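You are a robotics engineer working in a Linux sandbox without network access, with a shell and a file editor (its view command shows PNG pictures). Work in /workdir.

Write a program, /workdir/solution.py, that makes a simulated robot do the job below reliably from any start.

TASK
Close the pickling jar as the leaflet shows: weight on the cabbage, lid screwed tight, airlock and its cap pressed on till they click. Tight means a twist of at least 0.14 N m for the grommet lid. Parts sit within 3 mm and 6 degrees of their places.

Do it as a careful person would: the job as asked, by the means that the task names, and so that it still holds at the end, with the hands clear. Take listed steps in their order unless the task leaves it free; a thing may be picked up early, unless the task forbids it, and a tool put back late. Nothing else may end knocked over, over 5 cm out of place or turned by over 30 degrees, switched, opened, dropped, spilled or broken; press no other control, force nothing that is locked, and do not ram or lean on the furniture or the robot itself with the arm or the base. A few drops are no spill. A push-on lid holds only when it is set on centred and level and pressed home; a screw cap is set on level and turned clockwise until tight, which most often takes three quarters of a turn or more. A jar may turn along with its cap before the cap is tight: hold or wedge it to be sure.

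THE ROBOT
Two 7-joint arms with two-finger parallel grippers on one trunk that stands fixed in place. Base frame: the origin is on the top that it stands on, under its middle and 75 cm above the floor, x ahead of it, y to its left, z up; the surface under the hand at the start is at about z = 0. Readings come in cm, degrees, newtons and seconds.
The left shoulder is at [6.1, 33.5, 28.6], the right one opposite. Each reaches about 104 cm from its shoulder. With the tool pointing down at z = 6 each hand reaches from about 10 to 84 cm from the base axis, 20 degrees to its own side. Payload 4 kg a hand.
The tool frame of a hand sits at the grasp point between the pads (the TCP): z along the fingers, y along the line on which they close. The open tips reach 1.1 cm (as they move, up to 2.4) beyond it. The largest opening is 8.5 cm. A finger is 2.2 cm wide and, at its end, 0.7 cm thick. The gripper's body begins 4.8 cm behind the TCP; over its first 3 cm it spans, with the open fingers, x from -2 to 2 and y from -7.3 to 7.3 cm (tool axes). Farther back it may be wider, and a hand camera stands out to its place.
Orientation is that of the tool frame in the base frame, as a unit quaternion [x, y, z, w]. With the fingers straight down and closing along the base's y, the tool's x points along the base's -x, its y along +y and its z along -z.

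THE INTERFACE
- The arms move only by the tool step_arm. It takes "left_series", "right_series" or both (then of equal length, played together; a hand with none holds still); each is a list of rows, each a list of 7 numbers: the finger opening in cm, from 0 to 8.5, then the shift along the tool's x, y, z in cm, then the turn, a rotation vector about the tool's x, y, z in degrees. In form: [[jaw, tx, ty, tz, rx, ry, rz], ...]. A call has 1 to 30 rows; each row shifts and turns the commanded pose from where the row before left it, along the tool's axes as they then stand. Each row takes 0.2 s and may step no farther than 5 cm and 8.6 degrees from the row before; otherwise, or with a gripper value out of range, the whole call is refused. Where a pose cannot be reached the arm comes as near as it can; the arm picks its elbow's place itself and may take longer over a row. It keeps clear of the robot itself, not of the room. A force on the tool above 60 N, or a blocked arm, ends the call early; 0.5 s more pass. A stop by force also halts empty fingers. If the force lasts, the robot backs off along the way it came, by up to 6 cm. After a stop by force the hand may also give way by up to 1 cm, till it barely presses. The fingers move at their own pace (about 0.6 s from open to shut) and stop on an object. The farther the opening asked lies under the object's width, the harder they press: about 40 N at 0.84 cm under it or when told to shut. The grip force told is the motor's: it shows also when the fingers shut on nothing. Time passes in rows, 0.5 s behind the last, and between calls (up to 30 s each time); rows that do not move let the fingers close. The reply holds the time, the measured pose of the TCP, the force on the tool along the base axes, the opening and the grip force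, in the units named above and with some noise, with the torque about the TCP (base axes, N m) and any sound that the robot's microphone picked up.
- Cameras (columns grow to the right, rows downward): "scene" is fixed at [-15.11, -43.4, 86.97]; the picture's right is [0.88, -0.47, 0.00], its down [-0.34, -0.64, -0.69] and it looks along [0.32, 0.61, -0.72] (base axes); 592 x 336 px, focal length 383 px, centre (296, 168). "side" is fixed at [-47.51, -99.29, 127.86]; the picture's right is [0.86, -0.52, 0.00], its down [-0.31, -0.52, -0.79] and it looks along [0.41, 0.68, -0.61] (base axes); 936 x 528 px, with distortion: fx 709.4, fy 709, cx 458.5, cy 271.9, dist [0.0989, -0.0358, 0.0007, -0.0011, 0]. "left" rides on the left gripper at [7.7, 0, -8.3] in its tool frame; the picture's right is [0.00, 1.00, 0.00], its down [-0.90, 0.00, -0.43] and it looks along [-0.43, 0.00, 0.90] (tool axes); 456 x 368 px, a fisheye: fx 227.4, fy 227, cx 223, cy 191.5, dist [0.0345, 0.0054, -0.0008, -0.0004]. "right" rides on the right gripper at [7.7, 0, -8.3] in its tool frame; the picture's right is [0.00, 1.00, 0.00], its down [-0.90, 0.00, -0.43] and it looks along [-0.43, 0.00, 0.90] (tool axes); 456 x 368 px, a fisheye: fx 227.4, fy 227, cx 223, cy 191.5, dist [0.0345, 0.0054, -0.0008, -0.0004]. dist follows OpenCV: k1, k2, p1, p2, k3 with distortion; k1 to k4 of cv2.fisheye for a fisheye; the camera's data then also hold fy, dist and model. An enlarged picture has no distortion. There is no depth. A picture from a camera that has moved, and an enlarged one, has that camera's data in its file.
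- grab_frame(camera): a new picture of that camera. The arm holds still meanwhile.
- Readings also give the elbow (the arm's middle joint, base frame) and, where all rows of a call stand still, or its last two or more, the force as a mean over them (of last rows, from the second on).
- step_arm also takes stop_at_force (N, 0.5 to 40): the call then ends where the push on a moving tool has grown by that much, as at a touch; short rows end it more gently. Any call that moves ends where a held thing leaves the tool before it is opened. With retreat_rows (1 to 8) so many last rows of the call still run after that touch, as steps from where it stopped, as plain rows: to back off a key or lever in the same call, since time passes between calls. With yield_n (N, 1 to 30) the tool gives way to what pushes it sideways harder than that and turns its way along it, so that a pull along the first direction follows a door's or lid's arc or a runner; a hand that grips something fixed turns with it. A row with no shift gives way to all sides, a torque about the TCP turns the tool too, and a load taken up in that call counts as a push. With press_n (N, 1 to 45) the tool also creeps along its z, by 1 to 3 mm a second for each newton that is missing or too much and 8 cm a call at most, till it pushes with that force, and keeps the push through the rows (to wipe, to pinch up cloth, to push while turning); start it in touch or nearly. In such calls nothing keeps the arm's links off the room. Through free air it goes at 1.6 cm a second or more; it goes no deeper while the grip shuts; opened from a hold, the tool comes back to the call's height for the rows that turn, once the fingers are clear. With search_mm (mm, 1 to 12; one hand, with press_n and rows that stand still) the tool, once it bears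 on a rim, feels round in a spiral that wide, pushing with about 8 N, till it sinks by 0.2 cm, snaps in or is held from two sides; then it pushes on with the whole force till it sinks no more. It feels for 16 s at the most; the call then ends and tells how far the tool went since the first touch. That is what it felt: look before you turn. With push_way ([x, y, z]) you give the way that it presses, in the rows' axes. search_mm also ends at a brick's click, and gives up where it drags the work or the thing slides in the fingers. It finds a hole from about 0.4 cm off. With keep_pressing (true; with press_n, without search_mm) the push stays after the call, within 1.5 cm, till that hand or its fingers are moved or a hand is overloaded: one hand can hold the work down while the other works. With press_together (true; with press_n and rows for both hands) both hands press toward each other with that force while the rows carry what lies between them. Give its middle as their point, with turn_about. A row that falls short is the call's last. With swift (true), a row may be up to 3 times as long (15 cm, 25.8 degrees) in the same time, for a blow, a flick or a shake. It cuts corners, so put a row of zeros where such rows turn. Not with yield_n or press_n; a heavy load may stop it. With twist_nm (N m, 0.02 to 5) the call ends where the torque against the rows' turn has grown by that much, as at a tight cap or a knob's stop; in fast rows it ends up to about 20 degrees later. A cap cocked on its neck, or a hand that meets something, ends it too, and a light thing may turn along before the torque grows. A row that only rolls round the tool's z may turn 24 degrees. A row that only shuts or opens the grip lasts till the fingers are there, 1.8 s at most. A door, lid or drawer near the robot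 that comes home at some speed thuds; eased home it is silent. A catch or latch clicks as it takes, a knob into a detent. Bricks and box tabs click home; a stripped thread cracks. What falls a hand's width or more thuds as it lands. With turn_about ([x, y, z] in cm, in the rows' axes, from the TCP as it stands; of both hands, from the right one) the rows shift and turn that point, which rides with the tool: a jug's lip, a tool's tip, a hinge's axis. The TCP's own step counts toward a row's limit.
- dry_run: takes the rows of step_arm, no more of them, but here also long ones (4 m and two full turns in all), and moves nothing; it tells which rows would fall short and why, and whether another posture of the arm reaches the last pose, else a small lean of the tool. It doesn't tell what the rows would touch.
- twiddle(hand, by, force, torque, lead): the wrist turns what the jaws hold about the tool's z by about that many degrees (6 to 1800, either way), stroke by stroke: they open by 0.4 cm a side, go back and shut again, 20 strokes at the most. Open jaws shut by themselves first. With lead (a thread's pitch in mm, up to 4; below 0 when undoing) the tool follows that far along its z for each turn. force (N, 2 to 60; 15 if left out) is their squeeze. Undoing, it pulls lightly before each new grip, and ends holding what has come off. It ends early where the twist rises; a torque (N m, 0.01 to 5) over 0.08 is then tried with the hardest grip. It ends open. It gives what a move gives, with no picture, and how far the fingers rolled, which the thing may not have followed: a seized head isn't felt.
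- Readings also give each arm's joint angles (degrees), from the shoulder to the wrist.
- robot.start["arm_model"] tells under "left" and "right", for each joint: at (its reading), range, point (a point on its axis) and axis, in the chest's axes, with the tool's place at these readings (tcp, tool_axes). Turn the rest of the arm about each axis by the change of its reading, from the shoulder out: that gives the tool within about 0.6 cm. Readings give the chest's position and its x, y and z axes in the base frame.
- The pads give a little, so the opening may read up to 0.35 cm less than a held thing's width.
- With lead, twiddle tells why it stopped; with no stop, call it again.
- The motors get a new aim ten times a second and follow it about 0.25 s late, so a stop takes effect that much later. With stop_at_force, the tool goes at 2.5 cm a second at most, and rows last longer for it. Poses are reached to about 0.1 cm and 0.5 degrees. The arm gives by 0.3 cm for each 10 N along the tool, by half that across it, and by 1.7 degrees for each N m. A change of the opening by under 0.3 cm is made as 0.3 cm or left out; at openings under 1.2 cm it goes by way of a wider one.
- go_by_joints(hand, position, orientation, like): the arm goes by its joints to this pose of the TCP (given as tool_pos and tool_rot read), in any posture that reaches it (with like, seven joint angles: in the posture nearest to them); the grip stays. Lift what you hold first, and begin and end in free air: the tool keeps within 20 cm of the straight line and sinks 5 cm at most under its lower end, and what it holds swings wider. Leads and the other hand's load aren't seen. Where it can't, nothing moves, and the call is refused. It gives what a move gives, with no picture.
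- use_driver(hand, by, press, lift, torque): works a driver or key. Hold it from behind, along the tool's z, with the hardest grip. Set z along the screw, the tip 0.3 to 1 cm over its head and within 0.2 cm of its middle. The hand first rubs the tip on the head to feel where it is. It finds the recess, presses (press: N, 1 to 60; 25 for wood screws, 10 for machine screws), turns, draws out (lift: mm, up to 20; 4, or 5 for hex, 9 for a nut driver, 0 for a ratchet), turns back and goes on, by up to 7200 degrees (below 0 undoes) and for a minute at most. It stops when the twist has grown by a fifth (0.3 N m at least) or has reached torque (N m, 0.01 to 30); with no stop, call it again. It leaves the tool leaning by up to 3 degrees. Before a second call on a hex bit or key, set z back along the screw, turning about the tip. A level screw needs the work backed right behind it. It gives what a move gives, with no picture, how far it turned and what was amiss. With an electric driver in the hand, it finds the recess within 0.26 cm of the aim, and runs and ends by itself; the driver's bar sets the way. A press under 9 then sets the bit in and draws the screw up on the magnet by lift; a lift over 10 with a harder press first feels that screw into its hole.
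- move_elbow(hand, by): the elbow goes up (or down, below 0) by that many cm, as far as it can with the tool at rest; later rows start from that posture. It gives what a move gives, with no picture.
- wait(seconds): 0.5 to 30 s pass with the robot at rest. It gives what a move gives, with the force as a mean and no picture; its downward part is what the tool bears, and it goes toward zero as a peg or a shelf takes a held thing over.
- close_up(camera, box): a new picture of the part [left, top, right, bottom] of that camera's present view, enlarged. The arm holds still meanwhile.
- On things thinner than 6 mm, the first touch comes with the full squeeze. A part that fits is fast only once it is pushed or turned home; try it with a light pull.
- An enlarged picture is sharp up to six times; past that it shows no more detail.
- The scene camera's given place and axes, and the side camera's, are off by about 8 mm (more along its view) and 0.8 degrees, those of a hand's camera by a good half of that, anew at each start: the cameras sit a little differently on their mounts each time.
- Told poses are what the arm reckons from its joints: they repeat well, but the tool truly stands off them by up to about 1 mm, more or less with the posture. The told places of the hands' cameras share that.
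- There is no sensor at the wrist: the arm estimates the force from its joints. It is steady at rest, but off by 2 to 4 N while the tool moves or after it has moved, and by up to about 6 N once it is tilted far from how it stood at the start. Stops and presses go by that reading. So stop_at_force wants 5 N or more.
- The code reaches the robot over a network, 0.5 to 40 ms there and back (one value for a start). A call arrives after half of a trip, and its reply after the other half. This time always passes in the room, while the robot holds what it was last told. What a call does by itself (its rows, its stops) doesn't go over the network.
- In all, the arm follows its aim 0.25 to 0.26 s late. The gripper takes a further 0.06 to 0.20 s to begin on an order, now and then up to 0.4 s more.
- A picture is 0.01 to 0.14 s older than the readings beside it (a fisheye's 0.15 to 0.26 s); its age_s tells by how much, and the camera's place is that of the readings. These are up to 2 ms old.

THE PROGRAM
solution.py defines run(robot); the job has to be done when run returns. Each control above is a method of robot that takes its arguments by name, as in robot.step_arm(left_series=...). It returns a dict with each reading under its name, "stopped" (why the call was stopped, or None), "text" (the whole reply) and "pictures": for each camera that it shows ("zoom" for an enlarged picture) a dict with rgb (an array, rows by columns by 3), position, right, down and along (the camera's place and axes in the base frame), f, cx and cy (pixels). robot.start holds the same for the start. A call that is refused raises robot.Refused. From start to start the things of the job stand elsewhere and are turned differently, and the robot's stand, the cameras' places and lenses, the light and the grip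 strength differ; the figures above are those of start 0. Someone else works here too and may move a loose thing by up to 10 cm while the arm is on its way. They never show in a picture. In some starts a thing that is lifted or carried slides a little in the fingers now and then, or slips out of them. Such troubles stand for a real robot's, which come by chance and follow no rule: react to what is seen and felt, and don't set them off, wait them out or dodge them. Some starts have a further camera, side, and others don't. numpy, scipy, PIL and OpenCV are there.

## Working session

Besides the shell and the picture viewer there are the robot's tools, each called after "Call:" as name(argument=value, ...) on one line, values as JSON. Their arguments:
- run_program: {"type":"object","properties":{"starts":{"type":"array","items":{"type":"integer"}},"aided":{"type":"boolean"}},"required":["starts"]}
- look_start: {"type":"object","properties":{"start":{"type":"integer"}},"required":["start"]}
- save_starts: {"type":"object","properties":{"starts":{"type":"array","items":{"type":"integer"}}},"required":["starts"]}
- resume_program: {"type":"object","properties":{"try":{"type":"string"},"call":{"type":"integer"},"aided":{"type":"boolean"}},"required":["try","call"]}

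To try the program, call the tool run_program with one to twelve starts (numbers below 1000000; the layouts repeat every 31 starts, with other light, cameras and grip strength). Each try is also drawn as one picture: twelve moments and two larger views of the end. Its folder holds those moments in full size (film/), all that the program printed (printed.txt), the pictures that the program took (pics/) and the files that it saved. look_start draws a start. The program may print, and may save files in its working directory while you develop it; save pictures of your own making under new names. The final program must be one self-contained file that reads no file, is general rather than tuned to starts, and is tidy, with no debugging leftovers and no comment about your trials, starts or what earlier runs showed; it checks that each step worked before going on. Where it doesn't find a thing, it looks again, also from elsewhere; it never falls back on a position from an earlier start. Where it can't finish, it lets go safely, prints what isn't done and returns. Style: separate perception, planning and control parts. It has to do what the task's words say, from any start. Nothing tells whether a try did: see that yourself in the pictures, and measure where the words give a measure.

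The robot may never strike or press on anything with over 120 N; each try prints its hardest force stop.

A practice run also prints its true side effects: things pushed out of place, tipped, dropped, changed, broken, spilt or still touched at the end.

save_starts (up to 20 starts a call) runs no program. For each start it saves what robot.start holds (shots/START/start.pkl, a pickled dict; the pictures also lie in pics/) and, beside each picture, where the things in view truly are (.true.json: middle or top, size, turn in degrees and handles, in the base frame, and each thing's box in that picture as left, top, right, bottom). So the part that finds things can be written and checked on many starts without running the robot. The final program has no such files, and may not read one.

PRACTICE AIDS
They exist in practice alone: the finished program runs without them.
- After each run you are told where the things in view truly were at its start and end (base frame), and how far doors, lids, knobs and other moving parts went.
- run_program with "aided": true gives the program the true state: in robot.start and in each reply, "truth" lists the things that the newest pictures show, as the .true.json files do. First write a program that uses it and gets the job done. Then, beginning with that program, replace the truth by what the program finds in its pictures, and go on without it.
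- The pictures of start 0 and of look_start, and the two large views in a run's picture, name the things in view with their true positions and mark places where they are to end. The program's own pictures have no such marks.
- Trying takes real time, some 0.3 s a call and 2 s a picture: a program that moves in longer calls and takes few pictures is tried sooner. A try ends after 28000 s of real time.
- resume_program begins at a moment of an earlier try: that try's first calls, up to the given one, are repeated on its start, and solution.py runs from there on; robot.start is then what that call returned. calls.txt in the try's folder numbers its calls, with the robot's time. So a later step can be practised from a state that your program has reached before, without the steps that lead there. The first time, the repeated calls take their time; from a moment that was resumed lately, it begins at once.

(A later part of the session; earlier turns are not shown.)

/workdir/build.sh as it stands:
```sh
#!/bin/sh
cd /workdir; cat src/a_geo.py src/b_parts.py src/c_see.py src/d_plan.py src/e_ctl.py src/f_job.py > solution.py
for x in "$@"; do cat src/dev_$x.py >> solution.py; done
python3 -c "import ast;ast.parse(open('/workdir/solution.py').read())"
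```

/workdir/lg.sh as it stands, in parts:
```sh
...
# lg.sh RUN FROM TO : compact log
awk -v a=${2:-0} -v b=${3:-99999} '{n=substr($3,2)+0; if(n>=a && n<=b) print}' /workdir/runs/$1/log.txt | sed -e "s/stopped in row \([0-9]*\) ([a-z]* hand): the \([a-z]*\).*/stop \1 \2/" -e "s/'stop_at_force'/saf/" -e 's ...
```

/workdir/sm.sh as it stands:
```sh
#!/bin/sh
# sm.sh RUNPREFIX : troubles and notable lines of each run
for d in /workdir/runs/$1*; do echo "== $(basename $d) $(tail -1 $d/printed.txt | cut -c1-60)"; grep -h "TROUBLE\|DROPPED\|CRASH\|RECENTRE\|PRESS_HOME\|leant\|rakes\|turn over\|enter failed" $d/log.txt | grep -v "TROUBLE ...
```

```bash
cd /workdir; ls runs/072_start241 2>&1 | head; tail -5 runs/072_start241/log.txt 2>/dev/null | cut -c1-200; ./sm.sh 072 | grep -v "^==.*closed" | head -30; n=$(grep -n "STEP airlock" runs/072_start272/log.txt | cut -d: -f1); tail -n +$n runs/072_start272/log.txt | grep -v "move err" | sed -e "s/stopped in row \([0-9]*\) ([a-z]* hand): the \([a-z]*\).*/stop \1 \2/" -e "s/'stop_at_force'/saf/" -e 's/  */ /g' | cut -c1-230 | head -50
```

```text
ls: cannot access 'runs/072_start241': No such file or directory
#248 PRESS_HOME
#97 RECENTRE [0.1 0.09 0. ]
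#133 TROUBLE the fingers did not close on the lid
#143 TROUBLE the lid is not quite where it was seen
#337 PRESS_HOME
#185 TROUBLE the fingers did not close on the airlock cup
#196 TROUBLE the airlock cup is not quite where it was seen
#272 RECENTRE [0.03 0.22 0. ]
#192 TROUBLE the airlock cup is no longer in the fingers
#393 PRESS_HOME
#110 TROUBLE the fingers did not close on the lid
#120 TROUBLE the lid is not quite where it was seen
#262 PRESS_HOME
#274 enter failed [ 21.75 -36.72 24.68]
#274 TROUBLE the arm cannot bring the airlock cup to the jar
 446.7 587 #218 STEP airlock cup
 446.7 590 #218 pickups airlock cup deliveries 3s [('left', 3.5, 81, 0, 9.3), ('left', 3.5, 81, 0, 9.6), ('left', 3.5, 90, 0, 10.1)]
 470.1 612 #225 fit see lid q0.99 s0.81 [ 21.44 -37.66 13.45] t0.3 err [-0.56 0.25 0.15] true tilt 0 offjar [0. 0.] l [77, 47, -3, 46, 14, 77, 131]
 477.6 620 #231 fit see lid q1.00 s0.79 [ 21.47 -38.36 13.66] t0.2 err [-0.53 -0.46 0.36] true tilt 0 offjar [0. 0.] l [79, 30, 1, 58, 4, 94, 74]
 487.2 632 #236 fit see lid q1.00 s0.78 [ 22.4 -38.25 13.47] t0.1 err [ 0.4 -0.35 0.17] true tilt 0 offjar [0. 0.] l [75, 41, 1, 59, -1, 80, -42]
 493.7 640 #242 fit see lid q1.00 s0.83 [ 22.35 -37.94 13.59] t0.1 err [ 0.35 -0.04 0.29] true tilt 0 offjar [0. 0.] l [87, 44, 2, 37, 14, 97, -81]
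 500.3 647 #248 fit see lid q1.00 s0.81 [ 22.2 -37.42 13.17] t0.2 err [ 0.2 0.48 -0.13] true tilt 0 offjar [0. 0.] l [68, 40, -2, 60, -25, 54, -132]
 500.3 647 #248 calib [-0.14 0.33 0.57 0.07 0.48 -0.07] [0.02 0.02 0.02 0.02 0.02]
 512.8 659 #254 fit see lid q1.00 s0.80 [ 22.01 -38.02 13.29] t0.1 err [ 0.01 -0.12 -0.01] true tilt 0 offjar [0. 0.] l [69, 30, -4, 80, -5, 52, 20]
 531.2 675 #263 fit see airlock cup q1.00 s0.84 [ -0.96 -23.67 1.81] t91.0 err [-0.1 0.02 -0.06] true tilt 90 l [98, 37, -3, 90, 8, 45, 152]
 536.9 681 #266 step 13 {saf: 6.0} [-2.22, -17.91, 2.99] F [2.0, -0.3, 0.0] T 0.24 w 5.52 
 538.2 682 #267 grip left airlock cup 3.48 [ -2.21 -17.91 2.99]
 541.3 687 #271 fit held airlock cup q0.96 s0.87 [ 2.74 -24.74 3.74] t90.3 err [-0.11 -0.04 -0.09] true tilt 90 l [95, 41, -2, 101, 10, 29, 152]
 541.3 687 #271 viewpoint lid 0.0s None
 548.3 696 #273 swing with load True
 548.3 697 #274 REFUSED go_by_joints it found no way there; nothing moved
 548.3 697 #274 swing with load False
 548.3 697 #274 enter failed [ 21.75 -36.72 24.68]
 548.3 697 #274 TROUBLE the arm cannot bring the airlock cup to the jar
 548.3 697 #274 viewpoint lid 0.1s None
 556.9 708 #275 swing with load True
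 559.8 713 #279 fit see lid q1.00 s0.80 [ 22.03 -38. 13.29] t0.1 err [ 0.03 -0.1 -0.01] true tilt 0 offjar [0. 0.] l [70, 30, -2, 79, -6, 52, 21]
 567.5 724 #281 swing with load True
 571.2 730 #286 fit held airlock cup q0.98 s0.86 [ 22.07 -38.05 18.84] t0.6 err [ 0.03 -0.12 0.04] true tilt 0 offjar [0. 0.] l [75, 44, 0, 114, 6, -58, -2]
 571.2 731 #287 fit see lid q1.00 s0.82 [ 22.06 -38. 13.31] t0.0 err [ 0.06 -0.1 0.01] true tilt 0 offjar [0. 0.] l [75, 44, 0, 114, 6, -58, -2]
 577.4 739 #289 step 26 {saf: 6.0} [21.78, -36.76, 20.42] F [5.9, 0.2, 1.2] T -0.31 w 3.48 ['stop 23 force
 579.0 743 #290 step 7 {saf: 6.0} [21.79, -36.77, 20.41] F [5.8, -0.1, 1.6] T -0.3 w 3.48 ['stop 6 force
 580.8 746 #291 step 6 {'press_n': 12} [21.79, -36.77, 20.38] F [5.1, 5.1, 12.7] T -0.35 w 3.48 
 582.5 750 #292 step 6 {'press_n': 18} [21.81, -36.83, 20.36] F [4.6, 5.9, 17.3] T -0.37 w 3.48 
 584.2 754 #293 step 6 {'press_n': 24} [21.8, -36.85, 20.2] F [3.3, 9.3, 23.4] T -0.25 w 3.48 ['heard: snap']
 584.2 754 #293 let go airlock cup off 0.05 [ 0.05 -0.31] tilt 1.9
 587.1 760 #294 step 12 {'press_n': 3} [21.8, -36.86, 20.22] F [5.4, 2.6, 2.5] T -0.27 w 3.48 
 599.5 771 #302 fit see lid q1.00 s0.71 [ 22.05 -38.02 13.29] t0.1 err [-0.05 -0.02 -0.01] true tilt 0 offjar [0. 0.] l [69, 28, -3, 74, -5, 58, 20]
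 599.5 772 #303 fit see airlock cup q1.00 s0.94 [ 22.05 -38.05 14.32] t0.3 err [-0.06 -0.03 0.02] true tilt 0 offjar [0. 0.] l [69, 28, -3, 74, -5, 58, 20]
 599.5 772 #303 checked airlock cup [-0.01 -0.01 0. ]
 599.5 772 #303 STEP float bell
 599.5 774 #303 pickups float bell deliveries 2s [('right', 0.8, 0, 0, 5.7), ('right', 0.8, 0, 0, 5.8), ('right', 0.8, 0, 0, 5.8)]
 616.9 790 #310 fit see lid q1.00 s0.84 [ 22.09 -37.92 13.3 ] t0.3 err [-0.02 0.08 -0. ] true tilt 0 offjar [0. 0.] r [-14, -17, 0, 125, 0, 72, -122]
 626.3 799 #317 fit see float bell q0.98 s0.88 [ 13.12 -56.62 1.1 ] t0.1 err [ 0.02 -0.01 -0. ] true tilt 0 r [-72, 10, 0, 132, 0, 38, -168]
 631.6 803 #320 step 13 {saf: 6.0} [13.14, -56.59, 7.48] F [-2.2, -0.8, 0.2] T 0.06 w 2.29 
 633.1 804 #321 grip right float bell 0.79 [ 13.14 -56.59 7.48]
 636.4 809 #325 fit held float bell q1.00 s0.90 [ 13.12 -56.66 7.08] t1.3 err [-0.01 -0.01 -0.02] true tilt 0 r [-65, 9, 10, 136, -3, 35, -163]
 644.0 819 #330 fit see lid q1.00 s0.92 [ 22.08 -37.94 13.28] t0.1 err [-0.02 0.06 -0.02] true tilt 0 offjar [0. 0.] r [-33, -9, -21, 123, -3, 66, -147]
 647.2 823 #334 fit held float bell q1.00 s0.91 [ 22.17 -37.92 25.07] t0.3 err [ 0.07 -0.01 -0.03] true tilt 1 offjar [0. 0.1] r [-35, -19, -12, 119, -3, 80, -136]
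 647.2 825 #335 fit see lid q0.99 s0.84 [ 22.12 -37.95 13.3 ] t0.2 err [ 0.02 0.05 -0. ] true tilt 0 offjar [0. 0.] r [-35, -19, -12, 119, -3, 80, -136]
 651.6 830 #337 step 14 {saf: 6.0} [22.22, -37.91, 25.78] F [-1.4, -0.4, -1.3] T 0.02 w 0.79 
 651.6 830 #337 let go float bell off 1.30 [ 0.04 -0.04] tilt 0.6
 659.4 839 #345 fit see lid q1.00 s0.98 [ 22.09 -37.95 13.29] t0.0 err [-0.02 0.05 -0.01] true tilt 0 offjar [0. 0.] r [0, -13, -1, 110, 0, 83, -137]
 659.4 840 #346 fit see float bell q1.00 s0.95 [ 22.16 -37.99 18.11] t0.5 err [0.06 0.03 0.01] true tilt 0 offjar [0. 0.] r [0, -13, -1, 110, 0, 83, -137]
 659.4 840 #346 checked float bell [ 0.08 -0.01 0. ]
```

```bash
cd /workdir && ./build.sh && cp -r src src_073 && cp solution.py solution_final_b.py && md5sum solution.py && grep -c "" solution.py && ! grep -nE "truth|pickle\.|_log|open\(['\"]" solution.py; awk 'length>120' solution.py
```

```text
1a4f2f64d107ef6d8bcd1d246a92e576  solution.py
2150
```

Call:
run_program(starts=[1240,1241,1242,1243,1244,1245,1246,1247,1248,1249,1250,1251], aided=false)

```text
start 1240: the program ran to its end; ended at 524 s after 334 calls; force stops 0; side effects: none; picture: runs/073_start1240/film.png
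truly, at the start (base frame, cm): pickling jar middle [22.0, 2.0, 7.8], turned -90.0 degrees; pickle weight middle [35.1, 20.9, 2.9], turned 92.0 degrees; float bell middle [12.7, 4.8, 3.7], turned -115.0 degrees; grommet lid middle [23.8, 18.2, 2.9], turned -10.0 degrees; airlock cup middle [12.6, 16.4, 2.8], turned -85.0 degrees; vent cap middle [22.2, -21.1, 2.1], turned 43.0 degrees; nutcracker lever middle [40.8, 60.0, 19.6], turned to -95.0 degrees (shut -95.0, open 0.0); pickling leaflet middle [50.5, 3.0, 13.3], turned -90.0 degrees; pastry dough middle [57.1, 44.0, 3.3]; masa ball middle [50.1, 29.9, 3.3]; butter churn crank middle [72.0, 63.1, 23.7], turned to -0.0 degrees (shut 0.0, open 360.0); pastry board middle [57.0, 40.0, 0.8], turned 180.0 degrees; pickling board middle [25.5, 3.0, 2.1], turned -90.0 degrees; scrap cup middle [55.0, 59.5, 3.0], turned 180.0 degrees; masa ball middle [59.1, 28.9, 3.3]; nutcracker middle [28.5, 60.0, 3.4], turned -90.0 degrees
truly, at the end (base frame, cm): pickling jar middle [22.1, 2.1, 7.8], turned -92.0 degrees; pickle weight middle [22.1, 2.2, 12.1], turned 120.0 degrees; float bell middle [22.2, 2.1, 20.7], turned -115.0 degrees; grommet lid middle [22.1, 2.1, 15.1], turned -162.0 degrees; airlock cup middle [22.1, 2.1, 18.7], turned -60.0 degrees; vent cap middle [22.1, 2.1, 23.3], turned -33.0 degrees; cherry stoner plunger middle [27.0, 79.0, 18.7], slid to -0.0 (shut 0.0, open 3.4); pickling board middle [25.5, 3.0, 2.1], turned -90.0 degrees; nutcracker lever middle [40.8, 60.0, 19.6], turned to -95.0 degrees (shut -95.0, open 0.0); pickling leaflet middle [50.5, 3.0, 13.3], turned -90.0 degrees
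truly, parts that move: nutcracker lever turns from -95 (shut) to 0 (open) degrees: -95 at the start, -95 to -95 on the way, -95 at the end; butter churn crank turns from 0 (shut) to 360 (open) degrees: -0 at the start, -0 to -0 on the way, -0 at the end; cherry stoner plunger slides from 0 (shut) to 34 (open) mm: -0 at the start, -0 to -0 on the way, -0 at the end
The jar is closed.

start 1241: the program ran to its end; ended at 689 s after 391 calls; force stops 0; side effects: none; picture: runs/073_start1241/film.png
truly, at the start (base frame, cm): pickling jar middle [26.7, -32.1, 7.8], turned -89.0 degrees; pickle weight middle [30.1, -45.1, 2.9], turned -103.0 degrees; float bell middle [22.6, -51.1, 3.7], turned 92.0 degrees; grommet lid middle [29.8, -19.1, 2.9], turned -131.0 degrees; airlock cup middle [19.2, -18.3, 2.8], turned -179.0 degrees; vent cap middle [29.0, -54.1, 2.1], turned -34.0 degrees; masa ball middle [55.1, -5.1, 3.3]; masa ball middle [64.1, -6.1, 3.3]; pickling leaflet middle [55.7, -32.5, 13.3], turned -89.0 degrees; nutcracker lever middle [45.8, 25.0, 19.6], turned to -95.0 degrees (shut -95.0, open 0.0); pastry dough middle [62.0, 9.0, 3.3]; pastry board middle [62.0, 5.0, 0.8], turned 180.0 degrees; pickling board middle [30.1, -31.0, 2.1], turned -89.0 degrees; bean jug middle [52.0, -62.1, 4.3], turned -90.0 degrees
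truly, at the end (base frame, cm): pickling jar middle [26.8, -32.1, 7.8], turned -88.0 degrees; pickle weight middle [26.7, -32.1, 12.1], turned -83.0 degrees; float bell middle [26.8, -32.2, 20.7], turned 137.0 degrees; grommet lid middle [26.8, -32.1, 15.1], turned 80.0 degrees; airlock cup middle [26.8, -32.1, 18.7], turned -101.0 degrees; vent cap middle [26.8, -32.1, 23.3], turned 77.0 degrees; pickling board middle [30.2, -31.0, 2.1], turned -89.0 degrees; pickling leaflet middle [55.7, -32.5, 13.3], turned -89.0 degrees
truly, parts that move: nutcracker lever turns from -95 (shut) to 0 (open) degrees: -95 at the start, -95 to -95 on the way, -95 at the end; cherry stoner plunger slides from 0 (shut) to 34 (open) mm: -0 at the start, -0 to -0 on the way, -0 at the end
Trouble: the airlock cup is not quite where it was seen
The jar is closed.

start 1242: the program ran to its end; ended at 554 s after 359 calls; force stops 0; side effects: none; picture: runs/073_start1242/film.png
truly, at the start (base frame, cm): pickling jar middle [22.0, -3.0, 7.8], turned -90.0 degrees; pickle weight middle [28.4, -17.9, 2.9], turned -162.0 degrees; float bell middle [12.7, 3.4, 3.7], turned 96.0 degrees; grommet lid middle [33.2, 18.2, 2.9], turned -130.0 degrees; airlock cup middle [21.5, 12.7, 2.8], turned -103.0 degrees; vent cap middle [12.3, -11.1, 2.1], turned -81.0 degrees; nutcracker lever middle [40.8, 55.0, 19.6], turned to -95.0 degrees (shut -95.0, open 0.0); masa ball middle [50.1, 24.9, 3.3]; pickling leaflet middle [50.5, -2.0, 13.3], turned -90.0 degrees; masa ball middle [59.1, 23.9, 3.3]; pastry dough middle [57.1, 39.0, 3.3]; pastry board middle [57.0, 35.0, 0.8], turned 180.0 degrees; pickling board middle [25.5, -2.0, 2.1], turned -90.0 degrees;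 bean jug middle [47.0, -32.1, 4.3], turned -90.0 degrees; butter churn crank middle [72.0, 58.1, 23.7], turned to -0.0 degrees (shut 0.0, open 360.0); scrap cup middle [55.0, 54.5, 3.0], turned 180.0 degrees
truly, at the end (base frame, cm): pickling jar middle [22.0, -2.8, 7.8], turned -95.0 degrees; pickle weight middle [22.0, -2.7, 12.1], turned 154.0 degrees; float bell middle [22.0, -2.9, 20.7], turned 123.0 degrees; grommet lid middle [22.0, -2.8, 15.1], turned 24.0 degrees; airlock cup middle [22.0, -2.8, 18.7], turned -60.0 degrees; vent cap middle [22.0, -2.8, 23.3], turned -80.0 degrees; cherry stoner plunger middle [27.0, 74.0, 18.7], slid to -0.0 (shut 0.0, open 3.4); pickling board middle [25.5, -2.0, 2.1], turned -90.0 degrees; nutcracker lever middle [40.8, 55.0, 19.6], turned to -95.0 degrees (shut -95.0, open 0.0); pickling leaflet middle [50.5, -2.0, 13.3], turned -90.0 degrees
truly, parts that move: nutcracker lever turns from -95 (shut) to 0 (open) degrees: -95 at the start, -95 to -95 on the way, -95 at the end; butter churn crank turns from 0 (shut) to 360 (open) degrees: -0 at the start, -0 to -0 on the way, -0 at the end; cherry stoner plunger slides from 0 (shut) to 34 (open) mm: -0 at the start, -0 to -0 on the way, -0 at the end
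The jar is closed.

start 1243: the program ran to its end; ended at 583 s after 364 calls; force stops 0; side effects: none; picture: runs/073_start1243/film.png
truly, at the start (base frame, cm): pickling jar middle [22.0, 2.0, 7.8], turned -90.0 degrees; pickle weight middle [29.0, -17.9, 2.9], turned 27.0 degrees; float bell middle [21.3, -13.5, 3.7], turned -121.0 degrees; grommet lid middle [27.8, 15.5, 2.9], turned 119.0 degrees; airlock cup middle [12.3, 19.8, 2.8], turned -75.0 degrees; vent cap middle [13.1, -17.1, 2.1], turned 50.0 degrees; masa ball middle [50.1, 29.9, 3.3]; masa ball middle [59.1, 28.9, 3.3]; pastry dough middle [57.1, 44.0, 3.3]; pickling leaflet middle [50.6, 2.0, 13.3], turned -90.0 degrees; pastry board middle [57.0, 40.0, 0.8], turned 180.0 degrees; nutcracker lever middle [40.8, 60.0, 19.6], turned to -95.0 degrees (shut -95.0, open 0.0); bean jug middle [47.0, -27.1, 4.3], turned -90.0 degrees; butter churn crank middle [72.0, 63.1, 23.7], turned to -0.0 degrees (shut 0.0, open 360.0); rolling pin middle [74.0, 41.0, 2.8], turned -90.0 degrees; scrap cup middle [55.0, 59.5, 3.0], turned 180.0 degrees
truly, at the end (base frame, cm): pickling jar middle [22.1, 2.2, 7.8], turned -93.0 degrees; pickle weight middle [22.1, 2.2, 12.1], turned 94.0 degrees; float bell middle [22.1, 2.3, 20.7], turned -74.0 degrees; grommet lid middle [22.1, 2.2, 15.1], turned -95.0 degrees; airlock cup middle [22.1, 2.2, 18.7], turned -62.0 degrees; vent cap middle [22.1, 2.2, 23.3], turned 130.0 degrees; cherry stoner plunger middle [27.0, 79.0, 18.7], slid to -0.0 (shut 0.0, open 3.4); pickling board middle [25.5, 3.0, 2.1], turned -90.0 degrees; nutcracker lever middle [40.8, 60.0, 19.6], turned to -95.0 degrees (shut -95.0, open 0.0); pickling leaflet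 middle [50.6, 2.0, 13.3], turned -90.0 degrees
truly, parts that move: nutcracker lever turns from -95 (shut) to 0 (open) degrees: -95 at the start, -95 to -95 on the way, -95 at the end; butter churn crank turns from 0 (shut) to 360 (open) degrees: -0 at the start, -0 to -0 on the way, -0 at the end; cherry stoner plunger slides from 0 (shut) to 34 (open) mm: -0 at the start, -0 to -0 on the way, -0 at the end
Trouble: the airlock cup is not quite where it was seen
The jar is closed.

start 1244: the program ran to its end; ended at 586 s after 357 calls; force stops 0; side effects: none; picture: runs/073_start1244/film.png
truly, at the start (base frame, cm): pickling jar middle [22.0, -38.0, 7.8], turned -90.0 degrees; pickle weight middle [28.4, -50.0, 2.9], turned 71.0 degrees; float bell middle [29.1, -59.3, 3.7], turned -58.0 degrees; grommet lid middle [28.8, -21.3, 2.9], turned 103.0 degrees; airlock cup middle [20.1, -15.7, 2.8], turned 86.0 degrees; vent cap middle [13.1, -46.8, 2.1], turned -11.0 degrees; pickling leaflet middle [52.0, -37.3, 13.3], turned -91.0 degrees; nutcracker lever middle [40.8, 20.0, 19.6], turned to -95.0 degrees (shut -95.0, open 0.0); pickling board middle [25.5, -37.0, 2.1], turned -90.0 degrees; bean jug middle [47.0, -67.1, 4.3], turned -90.0 degrees; masa ball middle [50.1, -10.1, 3.3]; masa ball middle [59.1, -11.1, 3.3]; pastry dough middle [57.0, 4.0, 3.3]; pastry board middle [57.0, 0.0, 0.8], turned 180.0 degrees; butter churn crank middle [72.0, 23.1, 23.7], turned to -0.0 degrees (shut 0.0, open 360.0)
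truly, at the end (base frame, cm): pickling jar middle [22.1, -38.0, 7.8], turned -91.0 degrees; pickle weight middle [22.1, -38.1, 12.1], turned 99.0 degrees; float bell middle [22.2, -37.9, 20.7], turned -14.0 degrees; grommet lid middle [22.1, -38.0, 15.1], turned -140.0 degrees; airlock cup middle [22.1, -38.0, 18.7], turned 60.0 degrees; vent cap middle [22.1, -38.0, 23.3], turned -1.0 degrees; pickling board middle [25.5, -37.0, 2.1], turned -90.0 degrees; pickling leaflet middle [52.0, -37.3, 13.3], turned -91.0 degrees; cherry stoner plunger middle [27.0, 39.0, 18.7], slid to -0.0 (shut 0.0, open 3.4)
truly, parts that move: nutcracker lever turns from -95 (shut) to 0 (open) degrees: -95 at the start, -95 to -95 on the way, -95 at the end; butter churn crank turns from 0 (shut) to 360 (open) degrees: -0 at the start, -0 to -0 on the way, -0 at the end; cherry stoner plunger slides from 0 (shut) to 34 (open) mm: -0 at the start, -0 to -0 on the way, -0 at the end
Trouble: the fingers did not close on the weight
Trouble: the weight is not quite where it was seen
The jar is closed.

start 1245: the program ran to its end; ended at 902 s after 483 calls; force stops 18, the hardest at 91 N; side effects: pk lock is still touched; picture: runs/073_start1245/film.png
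truly, at the start (base frame, cm): pickling jar middle [26.7, -32.3, 7.8], turned -90.0 degrees; pickle weight middle [32.3, -45.8, 2.9], turned 69.0 degrees; float bell middle [18.8, -53.6, 3.7], turned 14.0 degrees; grommet lid middle [36.4, -19.5, 2.9], turned -116.0 degrees; airlock cup middle [21.5, -18.0, 2.8], turned -93.0 degrees; vent cap middle [26.7, -54.3, 2.1], turned 54.0 degrees; nutcracker lever middle [45.8, 25.0, 19.6], turned to -95.0 degrees (shut -95.0, open 0.0); masa ball middle [55.1, -5.1, 3.3]; bean jug middle [52.0, -62.1, 4.3], turned -90.0 degrees; masa ball middle [64.1, -6.1, 3.3]; pastry dough middle [62.0, 9.0, 3.3]; pickling leaflet middle [59.6, -32.6, 13.3], turned -88.0 degrees; pastry board middle [62.0, 5.0, 0.8], turned 180.0 degrees
truly, at the end (base frame, cm): pickling jar middle [34.1, -11.3, 7.8], turned 92.0 degrees; pickle weight middle [34.5, -11.4, 12.1], turned -18.0 degrees; float bell middle [18.9, -53.6, 3.7], turned 14.0 degrees; grommet lid middle [34.1, -11.3, 15.1], turned -74.0 degrees; airlock cup middle [34.1, -11.3, 18.7], turned 103.0 degrees; vent cap middle [26.8, -54.3, 2.1], turned 54.0 degrees; masa ball middle [55.1, -5.1, 3.3]; pickling board middle [30.3, -31.3, 2.1], turned -90.0 degrees; pickling leaflet middle [59.6, -32.6, 13.3], turned -88.0 degrees; masa ball middle [64.1, -6.1, 3.3]; pastry board middle [62.0, 5.0, 0.8], turned 180.0 degrees; nutcracker lever middle [45.8, 25.0, 19.6], turned to -95.0 degrees (shut -95.0, open 0.0); pastry dough middle [62.0, 9.0, 3.3]; cherry stoner plunger middle [32.0, 44.0, 18.7], slid to -0.0 (shut 0.0, open 3.4); nutcracker middle [33.5, 25.0, 3.4], turned -90.0 degrees
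truly, parts that move: nutcracker lever turns from -95 (shut) to 0 (open) degrees: -95 at the start, -95 to -95 on the way, -95 at the end; cherry stoner plunger slides from 0 (shut) to 34 (open) mm: -0 at the start, -0 to -0 on the way, -0 at the end
Trouble: the arm cannot bring the airlock cup to the jar
Trouble: the arm cannot bring the airlock cup to the jar
Trouble: the airlock cup does not sit in its place
Trouble: the airlock cup is not quite where it was seen
Trouble: the right hand did not get where it was sent
Trouble: the lid on the jar is not to be seen
Trouble: the lid is not quite where it was seen
Trouble: the right hand did not get where it was sent
Trouble: the right hand did not get where it was sent
Trouble: the right hand did not get where it was sent
Trouble: the right hand did not get where it was sent
Trouble: the right hand did not get where it was sent
Trouble: the right hand did not get where it was sent
Trouble: the right hand did not get where it was sent
Trouble: the right hand did not get where it was sent
Trouble: the right hand did not get where it was sent
Trouble: the right hand did not get where it was sent
Trouble: the right hand did not get where it was sent
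Trouble: the right hand did not get where it was sent
Trouble: the right hand did not get where it was sent
Trouble: the right hand did not get where it was sent
Trouble: the right hand did not get where it was sent
Trouble: the right hand did not get where it was sent
Trouble: the right hand did not get where it was sent
Not done: press the airlock cup on; put the float bell in; press the vent cap on

start 1246: the program ran to its end; ended at 803 s after 434 calls; force stops 0; side effects: none; picture: runs/073_start1246/film.png
truly, at the start (base frame, cm): pickling jar middle [26.9, -32.7, 7.8], turned -90.0 degrees; pickle weight middle [39.9, -32.7, 2.9], turned 142.0 degrees; float bell middle [18.0, -35.0, 3.7], turned 1.0 degrees; grommet lid middle [29.8, -17.9, 2.9], turned 160.0 degrees; airlock cup middle [20.2, -19.7, 2.8], turned -180.0 degrees; vent cap middle [26.3, -48.3, 2.1], turned -80.0 degrees; masa ball middle [55.1, -5.1, 3.3]; masa ball middle [64.1, -6.1, 3.3]; pickling leaflet middle [55.5, -32.0, 13.3], turned -90.0 degrees; bean jug middle [52.0, -62.1, 4.3], turned -90.0 degrees; nutcracker lever middle [45.8, 25.0, 19.6], turned to -95.0 degrees (shut -95.0, open 0.0); pastry dough middle [62.0, 9.0, 3.3]; pastry board middle [62.0, 5.0, 0.8], turned 180.0 degrees; pickling board middle [30.4, -31.7, 2.1], turned -90.0 degrees
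truly, at the end (base frame, cm): pickling jar middle [27.0, -32.7, 7.8], turned -90.0 degrees; pickle weight middle [27.0, -32.7, 12.1], turned -108.0 degrees; float bell middle [27.1, -32.7, 20.7], turned -103.0 degrees; grommet lid middle [27.0, -32.7, 15.1], turned -51.0 degrees; airlock cup middle [27.0, -32.7, 18.7], turned 142.0 degrees; vent cap middle [27.0, -32.7, 23.3], turned -29.0 degrees; pickling board middle [30.4, -31.7, 2.1], turned -90.0 degrees; cherry stoner plunger middle [32.0, 44.0, 18.7], slid to -0.0 (shut 0.0, open 3.4); pickling leaflet middle [55.5, -32.0, 13.3], turned -90.0 degrees
truly, parts that move: nutcracker lever turns from -95 (shut) to 0 (open) degrees: -95 at the start, -95 to -95 on the way, -95 at the end; cherry stoner plunger slides from 0 (shut) to 34 (open) mm: -0 at the start, -0 to -0 on the way, -0 at the end
Trouble: the fingers did not close on the lid
Trouble: the lid is not quite where it was seen
The jar is closed.

start 1247: the program ran to its end; ended at 496 s after 333 calls; force stops 0; side effects: none; picture: runs/073_start1247/film.png
truly, at the start (base frame, cm): pickling jar middle [22.0, 2.0, 7.8], turned -90.0 degrees; pickle weight middle [32.8, -16.9, 2.9], turned 147.0 degrees; float bell middle [18.5, 18.6, 3.7], turned -23.0 degrees; grommet lid middle [29.2, 16.3, 2.9], turned 83.0 degrees; airlock cup middle [15.5, 13.4, 2.8], turned -107.0 degrees; vent cap middle [20.9, -16.8, 2.1], turned 90.0 degrees; nutcracker lever middle [40.8, 60.0, 19.6], turned to -95.0 degrees (shut -95.0, open 0.0); pickling leaflet middle [54.1, 2.8, 13.3], turned -89.0 degrees; pickling board middle [25.5, 3.0, 2.1], turned -90.0 degrees; butter churn crank middle [72.0, 63.1, 23.7], turned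 to -0.0 degrees (shut 0.0, open 360.0); pastry dough middle [57.1, 44.0, 3.3]; bean jug middle [47.0, -27.1, 4.3], turned -90.0 degrees; masa ball middle [50.1, 29.9, 3.3]; scrap cup middle [55.0, 59.5, 3.0], turned 180.0 degrees; cherry stoner plunger middle [27.0, 79.0, 18.7], slid to -0.0 (shut 0.0, open 3.4); pastry board middle [57.0, 40.0, 0.8], turned 180.0 degrees
truly, at the end (base frame, cm): pickling jar middle [22.0, 2.2, 7.8], turned -94.0 degrees; pickle weight middle [22.0, 2.2, 12.1], turned -166.0 degrees; float bell middle [22.0, 2.2, 20.7], turned 13.0 degrees; grommet lid middle [22.0, 2.2, 15.1], turned 119.0 degrees; airlock cup middle [22.0, 2.2, 18.7], turned -61.0 degrees; vent cap middle [22.0, 2.2, 23.3], turned 60.0 degrees; cherry stoner plunger middle [27.0, 79.0, 18.7], slid to -0.0 (shut 0.0, open 3.4); pickling board middle [25.5, 3.0, 2.1], turned -90.0 degrees; nutcracker lever middle [40.8, 60.0, 19.6], turned to -95.0 degrees (shut -95.0, open 0.0); pickling leaflet middle [54.1, 2.8, 13.3], turned -89.0 degrees
truly, parts that move: nutcracker lever turns from -95 (shut) to 0 (open) degrees: -95 at the start, -95 to -95 on the way, -95 at the end; butter churn crank turns from 0 (shut) to 360 (open) degrees: -0 at the start, -0 to -0 on the way, -0 at the end; cherry stoner plunger slides from 0 (shut) to 34 (open) mm: -0 at the start, -0 to -0 on the way, -0 at the end
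Trouble: the fingers did not close on the lid
Trouble: the lid is not quite where it was seen
The jar is closed.

start 1248: the program ran to its end; ended at 574 s after 384 calls; force stops 0; side effects: none; picture: runs/073_start1248/film.png
truly, at the start (base frame, cm): pickling jar middle [22.0, -3.0, 7.8], turned -90.0 degrees; pickle weight middle [27.9, -23.9, 2.9], turned -32.0 degrees; float bell middle [18.3, 10.9, 3.7], turned -101.0 degrees; grommet lid middle [33.4, 17.4, 2.9], turned 32.0 degrees; airlock cup middle [20.9, 22.0, 2.8], turned -157.0 degrees; vent cap middle [10.9, -23.5, 1.7], turned 68.0 degrees; nutcracker lever middle [40.8, 55.0, 19.6], turned to -95.0 degrees (shut -95.0, open 0.0); pickling leaflet middle [50.5, -2.0, 13.3], turned -90.0 degrees; masa ball middle [50.1, 24.9, 3.3]; pastry dough middle [57.1, 39.0, 3.3]; pastry board middle [57.0, 35.0, 0.8], turned 180.0 degrees; pickling board middle [25.5, -2.0, 2.1], turned -90.0 degrees; masa ball middle [59.1, 23.9, 3.3]; nutcracker middle [28.5, 55.0, 3.4], turned -90.0 degrees; scrap cup middle [55.0, 54.5, 3.0], turned 180.0 degrees; butter churn crank middle [72.0, 58.1, 23.7], turned to -0.0 degrees (shut 0.0, open 360.0)
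truly, at the end (base frame, cm): pickling jar middle [21.9, -2.8, 7.8], turned -89.0 degrees; pickle weight middle [22.0, -2.8, 12.1], turned -1.0 degrees; float bell middle [21.9, -2.9, 20.7], turned -73.0 degrees; grommet lid middle [21.9, -2.8, 15.1], turned -127.0 degrees; airlock cup middle [21.9, -2.8, 18.7], turned -40.0 degrees; vent cap middle [21.9, -2.8, 23.3], turned 108.0 degrees; pickling board middle [25.5, -2.0, 2.1], turned -90.0 degrees; pickling leaflet middle [50.5, -2.0, 13.3], turned -90.0 degrees
truly, parts that move: nutcracker lever turns from -95 (shut) to 0 (open) degrees: -95 at the start, -95 to -95 on the way, -95 at the end; butter churn crank turns from 0 (shut) to 360 (open) degrees: -0 at the start, -0 to -0 on the way, -0 at the end; cherry stoner plunger slides from 0 (shut) to 34 (open) mm: -0 at the start, -0 to -0 on the way, -0 at the end
Trouble: the vent cap is not quite where it was seen
The jar is closed.

start 1249: the program ran to its end; ended at 609 s after 335 calls; force stops 0; side effects: none; picture: runs/073_start1249/film.png
truly, at the start (base frame, cm): pickling jar middle [22.0, -38.0, 7.8], turned -90.0 degrees; pickle weight middle [31.8, -56.1, 2.9], turned -94.0 degrees; float bell middle [13.7, -28.9, 3.7], turned -49.0 degrees; grommet lid middle [22.9, -15.9, 2.9], turned 46.0 degrees; airlock cup middle [13.5, -7.8, 1.7], turned 84.0 degrees; vent cap middle [11.2, -47.9, 1.8], turned 15.0 degrees; nutcracker lever middle [40.8, 20.0, 19.6], turned to -95.0 degrees (shut -95.0, open 0.0); pastry dough middle [57.0, 4.0, 3.3]; masa ball middle [50.1, -10.1, 3.3]; masa ball middle [59.1, -11.1, 3.3]; pastry board middle [57.0, 0.0, 0.8], turned 180.0 degrees; butter churn crank middle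 [72.0, 23.1, 23.7], turned to -0.0 degrees (shut 0.0, open 360.0); pickling leaflet middle [52.7, -38.1, 13.3], turned -90.0 degrees; rolling pin middle [74.0, 1.0, 2.8], turned -90.0 degrees; scrap cup middle [55.0, 19.5, 3.0], turned 180.0 degrees; bean jug middle [47.0, -67.1, 4.3], turned -90.0 degrees
truly, at the end (base frame, cm): pickling jar middle [22.0, -38.0, 7.8], turned -91.0 degrees; pickle weight middle [22.1, -38.0, 12.1], turned -6.0 degrees; float bell middle [22.0, -38.1, 20.7], turned -23.0 degrees; grommet lid middle [22.0, -38.0, 15.1], turned 126.0 degrees; airlock cup middle [22.0, -38.0, 18.7], turned 0.0 degrees; vent cap middle [22.0, -38.0, 23.3], turned 114.0 degrees; pickling board middle [25.5, -37.0, 2.1], turned -90.0 degrees; cherry stoner plunger middle [27.0, 39.0, 18.7], slid to -0.0 (shut 0.0, open 3.4); pickling leaflet middle [52.7, -38.1, 13.3], turned -90.0 degrees
truly, parts that move: nutcracker lever turns from -95 (shut) to 0 (open) degrees: -95 at the start, -95 to -95 on the way, -95 at the end; butter churn crank turns from 0 (shut) to 360 (open) degrees: -0 at the start, -0 to -0 on the way, -0 at the end; cherry stoner plunger slides from 0 (shut) to 34 (open) mm: -0 at the start, -0 to -0 on the way, -0 at the end
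The jar is closed.

start 1250: the program ran to its end; ended at 533 s after 337 calls; force stops 0; side effects: none; picture: runs/073_start1250/film.png
truly, at the start (base frame, cm): pickling jar middle [26.9, -23.4, 7.8], turned -91.0 degrees; pickle weight middle [39.0, -30.1, 2.9], turned 143.0 degrees; float bell middle [18.5, -42.8, 3.7], turned -113.0 degrees; grommet lid middle [39.3, -16.2, 2.9], turned -84.0 degrees; airlock cup middle [25.9, 2.6, 2.8], turned 84.0 degrees; vent cap middle [24.6, -33.4, 2.1], turned 115.0 degrees; masa ball middle [55.1, 4.9, 3.3]; masa ball middle [64.1, 3.9, 3.3]; pickling leaflet middle [55.5, -22.0, 13.3], turned -90.0 degrees; pastry dough middle [62.1, 19.0, 3.3]; pastry board middle [62.0, 15.0, 0.8], turned 180.0 degrees; bean jug middle [52.0, -52.1, 4.3], turned -90.0 degrees; nutcracker lever middle [45.8, 35.0, 19.6], turned to -95.0 degrees (shut -95.0, open 0.0); rolling pin middle [79.0, 16.0, 2.8], turned -90.0 degrees
truly, at the end (base frame, cm): pickling jar middle [27.1, -23.4, 7.8], turned -93.0 degrees; pickle weight middle [27.2, -23.4, 12.1], turned -150.0 degrees; float bell middle [27.1, -23.5, 20.7], turned -134.0 degrees; grommet lid middle [27.1, -23.4, 15.1], turned 133.0 degrees; airlock cup middle [27.1, -23.4, 18.7], turned -60.0 degrees; vent cap middle [27.1, -23.4, 23.3], turned 116.0 degrees; pickling board middle [30.4, -22.5, 2.1], turned -91.0 degrees; pickling leaflet middle [55.5, -22.0, 13.3], turned -90.0 degrees
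truly, parts that move: nutcracker lever turns from -95 (shut) to 0 (open) degrees: -95 at the start, -95 to -95 on the way, -95 at the end; cherry stoner plunger slides from 0 (shut) to 34 (open) mm: -0 at the start, -0 to -0 on the way, -0 at the end
The jar is closed.

start 1251: the program ran to its end; ended at 867 s after 467 calls; force stops 0; side effects: none; picture: runs/073_start1251/film.png
truly, at the start (base frame, cm): pickling jar middle [27.0, -33.0, 7.8], turned -90.0 degrees; pickle weight middle [30.6, -49.4, 2.9], turned -53.0 degrees; float bell middle [13.9, -31.1, 1.0], turned -180.0 degrees; grommet lid middle [29.8, -20.6, 2.9], turned 123.0 degrees; airlock cup middle [15.4, -5.2, 1.7], turned -143.0 degrees; vent cap middle [16.0, -50.8, 1.8], turned 54.0 degrees; masa ball middle [55.1, -5.1, 3.3]; masa ball middle [64.1, -6.1, 3.3]; pastry dough middle [62.0, 9.0, 3.3]; pickling leaflet middle [55.5, -32.0, 13.3], turned -90.0 degrees; nutcracker lever middle [45.8, 25.0, 19.6], turned to -95.0 degrees (shut -95.0, open 0.0); pastry board middle [62.0, 5.0, 0.8], turned 180.0 degrees; bean jug middle [52.0, -62.1, 4.3], turned -90.0 degrees; pickling board middle [30.5, -32.0, 2.1], turned -90.0 degrees; rolling pin middle [79.0, 6.0, 2.8], turned -90.0 degrees; butter churn crank middle [77.0, 28.1, 23.7], turned to -0.0 degrees (shut 0.0, open 360.0)
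truly, at the end (base frame, cm): pickling jar middle [27.3, -32.9, 7.8], turned -91.0 degrees; pickle weight middle [27.4, -32.8, 12.1], turned 16.0 degrees; float bell middle [27.3, -32.8, 20.7], turned -80.0 degrees; grommet lid middle [27.3, -32.9, 15.1], turned -19.0 degrees; airlock cup middle [27.3, -32.9, 18.7], turned 113.0 degrees; vent cap middle [27.3, -32.9, 23.3], turned 150.0 degrees; pickling board middle [30.5, -32.0, 2.1], turned -90.0 degrees; cherry stoner plunger middle [32.0, 44.0, 18.7], slid to -0.0 (shut 0.0, open 3.4); pickling leaflet middle [55.5, -32.0, 13.3], turned -90.0 degrees
truly, parts that move: nutcracker lever turns from -95 (shut) to 0 (open) degrees: -95 at the start, -95 to -95 on the way, -95 at the end; butter churn crank turns from 0 (shut) to 360 (open) degrees: -0 at the start, -0 to -0 on the way, -0 at the end; cherry stoner plunger slides from 0 (shut) to 34 (open) mm: -0 at the start, -0 to -0 on the way, -0 at the end
The jar is closed.
```

View /workdir/runs/073_start1245/film.png

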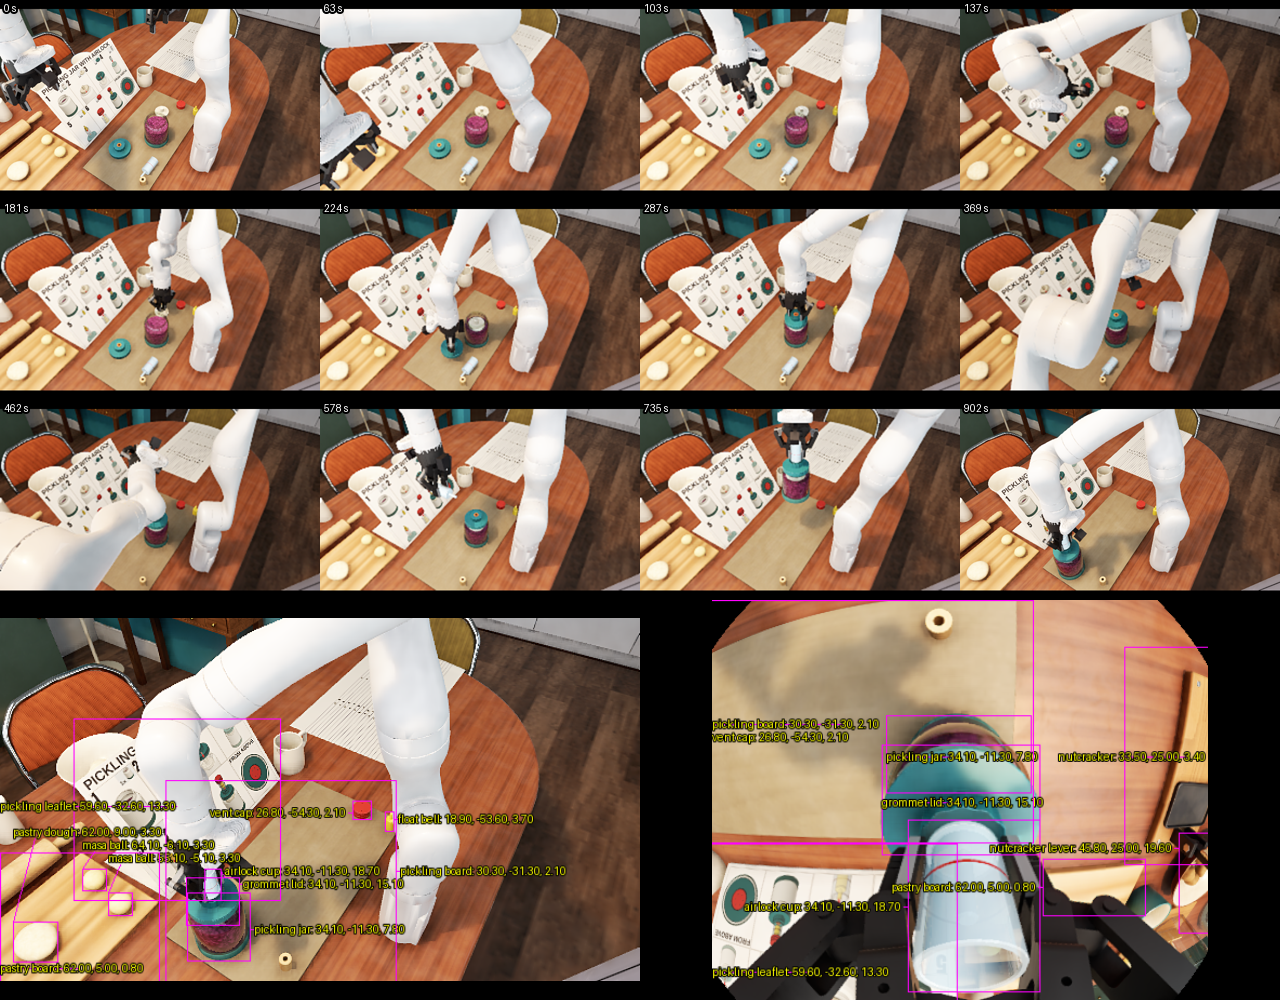

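```bash
cd /workdir && ls runs/073_start1245/film; awk '$1>=195{printf "%s:%s:%s ", $1,$2,substr($4,1,4); if(NF>4){ $1=$2=$3=$4=""; printf "[%s] ",$0}}' runs/073_start1245/calls.txt | fold -w 220; echo; ls runs/073_start1245/pics | grep png | tail -60 | tr '\n' ' '
```

```text
00_0s.png
01_63s.png
02_103s.png
03_137s.png
04_181s.png
05_224s.png
06_287s.png
07_369s.png
08_462s.png
09_578s.png
10_735s.png
11_902s.png
195:370.9:step 196:371.9:wait 197:371.9:clos 198:373.6:step 199:375.8:go_b 200:375.8:dry_ 201:376.6:step 202:377.6:wait 203:377.6:clos 204:386.0:go_b 205:386.0:dry_ 206:387.5:step 207:388.5:wait 208:388.5:clos 209:390.2:
step 210:392.9:go_b 211:392.9:dry_ 212:393.8:step 213:394.8:wait 214:394.8:clos 215:395.9:step 216:398.3:go_b 217:398.3:dry_ 218:399.6:step 219:400.6:wait 220:400.6:clos 221:402.1:step 222:404.9:go_b 223:404.9:dry_ 224:4
06.2:step 225:407.2:wait 226:407.2:clos 227:408.2:step 228:409.6:step 229:410.3:step 230:415.9:go_b 231:415.9:dry_ 232:418.2:step 233:419.3:wait 234:419.3:clos 235:420.7:step 236:421.4:step 237:424.3:step 238:426.1:step 
239:426.9:step 240:427.9:step 241:429.2:step 242:430.2:wait 243:430.2:clos 244:433.2:step 245:438.1:go_b 246:440.9:go_b 247:452.5:go_b 248:458.0:go_b 249:460.9:go_b 250:464.2:go_b 251:472.3:go_b 252:480.3:go_b 253:480.3:
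dry_ 254:481.8:step 255:482.8:wait 256:482.8:clos 257:484.4:step 258:492.4:go_b 259:497.9:go_b 260:500.8:go_b 261:511.4:go_b 262:511.4:dry_ 263:514.1:step 264:519.0:step 265:520.1:step 266:521.7:step 267:524.2:step 268:5
29.9:go_b 269:529.9:dry_ 270:532.4:step 271:533.4:wait 272:533.4:clos 273:539.4:step 274:548.4:go_b 275:555.0:go_b 276:555.0:dry_ 277:556.4:step 278:557.4:wait 279:557.4:clos 280:558.4:step 281:559.5:step 282:561.6:go_b 
283:561.6:dry_ 284:564.0:step 285:565.0:wait 286:565.0:clos 287:566.4:step 288:567.1:step 289:570.2:step 290:572.0:step 291:572.7:step 292:573.7:step 293:574.7:wait 294:574.7:clos 295:577.9:step 296:588.0:go_b 297:588.0:
dry_ 298:589.9:step 299:590.6:step 300:591.6:wait 301:591.6:clos 302:591.8:clos 303:592.7:step 304:594.7:step 305:595.8:step 306:599.4:step 307:601.1:step 308:602.8:step 309:604.5:step 310:607.4:step 311:608.5:step 312:6
09.9:step 313:611.4:step 314:621.6:go_b 315:621.6:dry_ 316:622.7:step 317:623.7:wait 318:623.7:clos 319:623.9:clos 320:624.0:clos 321:625.3:step 322:627.3:step 323:629.1:go_b 324:629.1:dry_ 325:629.8:step 326:630.8:wait 
327:630.8:clos 328:630.9:clos 329:633.6:go_b 330:633.6:dry_ 331:634.7:step 332:635.7:wait 333:635.7:clos 334:635.9:clos 335:636.8:step 336:637.9:step 337:647.3:go_b 338:647.3:dry_ 339:648.8:step 340:649.8:wait 341:649.8:
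clos 342:651.2:step 343:651.9:step 344:657.1:step 345:658.0:step 346:659.3:step 347:660.2:step 348:665.3:go_b 349:665.3:dry_ 350:666.4:step 351:667.4:wait 352:667.4:clos 353:667.5:clos 354:668.4:step 355:675.1:go_b 356:6
75.1:dry_ 357:676.6:step 358:677.6:wait 359:677.6:clos 360:679.4:step 361:680.1:step 362:685.0:step 363:686.3:step 364:687.2:step 365:691.2:go_b 366:691.2:dry_ 367:692.1:step 368:693.1:wait 369:693.1:clos 370:693.3:clos 
371:699.5:step 372:700.6:step 373:701.4:go_b 374:701.4:dry_ 375:702.9:step 376:703.9:wait 377:703.9:clos 378:705.1:step 379:705.8:step 380:708.9:step 381:710.2:step 382:710.9:step 383:712.0:step 384:712.9:step 385:713.6:
dry_ 386:717.7:step 387:718.7:wait 388:720.8:step 389:734.8:go_b 390:734.8:dry_ 391:736.7:step 392:737.7:wait 393:737.7:clos 394:737.9:clos 395:739.9:step 396:740.2:dry_ 397:743.1:step 398:744.2:wait 399:744.2:clos 400:7
44.3:clos 401:746.3:step 402:746.9:dry_ 403:750.6:step 404:751.6:wait 405:753.7:step 406:754.3:dry_ 407:758.9:step 408:759.9:wait 409:762.0:step 410:762.6:dry_ 411:766.7:step 412:767.7:wait 413:769.9:step 414:780.1:go_b 
415:780.1:dry_ 416:782.7:step 417:783.7:wait 418:786.0:step 419:786.6:dry_ 420:793.3:step 421:794.3:step 422:795.3:wait 423:797.4:step 424:798.4:dry_ 425:801.7:step 426:802.7:wait 427:804.8:step 428:805.8:dry_ 429:809.1:
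step 430:810.1:wait 431:812.2:step 432:813.1:dry_ 433:818.5:step 434:819.5:wait 435:821.6:step 436:822.4:dry_ 437:826.5:step 438:827.5:wait 439:829.6:step 440:830.3:dry_ 441:835.1:step 442:836.1:wait 443:838.2:step 444:8
38.9:dry_ 445:844.3:step 446:845.3:wait 447:847.4:step 448:848.1:dry_ 449:852.2:step 450:853.2:wait 451:855.3:step 452:856.0:dry_ 453:860.9:step 454:861.9:wait 455:864.0:step 456:864.7:dry_ 457:867.6:step 458:868.6:wait 
459:870.7:step 460:871.3:dry_ 461:875.4:step 462:876.4:wait 463:878.5:step 464:879.2:dry_ 465:884.9:step 466:885.9:wait 467:888.0:step 468:898.1:go_b 469:898.1:dry_ 470:900.8:step 471:901.8:wait 
063_zoom.png 070_zoom.png 075_right.png 076_zoom.png 077_zoom.png 078_zoom.png 079_zoom.png 080_zoom.png 081_zoom.png 082_zoom.png 083_zoom.png 089_zoom.png 098_zoom.png 107_zoom.png 111_zoom.png 116_zoom.png 117_zoom.png 128_zoom.png 129_zoom.png 137_zoom.png 146_zoom.png 150_zoom.png 154_zoom.png 155_zoom.png 167_zoom.png 175_zoom.png 216_zoom.png 225_zoom.png 231_zoom.png 236_zoom.png 243_zoom.png 249_zoom.png 255_zoom.png 264_zoom.png 273_zoom.png 297_zoom.png 318_zoom.png 326_zoom.png 333_zoom.png 341_zoom.png 349_zoom.png 350_zoom.png 367_zoom.png 368_zoom.png 369_zoom.png 376_zoom.png 377_zoom.png 382_zoom.png 383_zoom.png 391_zoom.png 402_zoom.png 403_zoom.png 409_zoom.png 420_zoom.png 421_zoom.png 428_zoom.png 445_zoom.png 446_zoom.png 451_zoom.png 452_zoom.png 
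```

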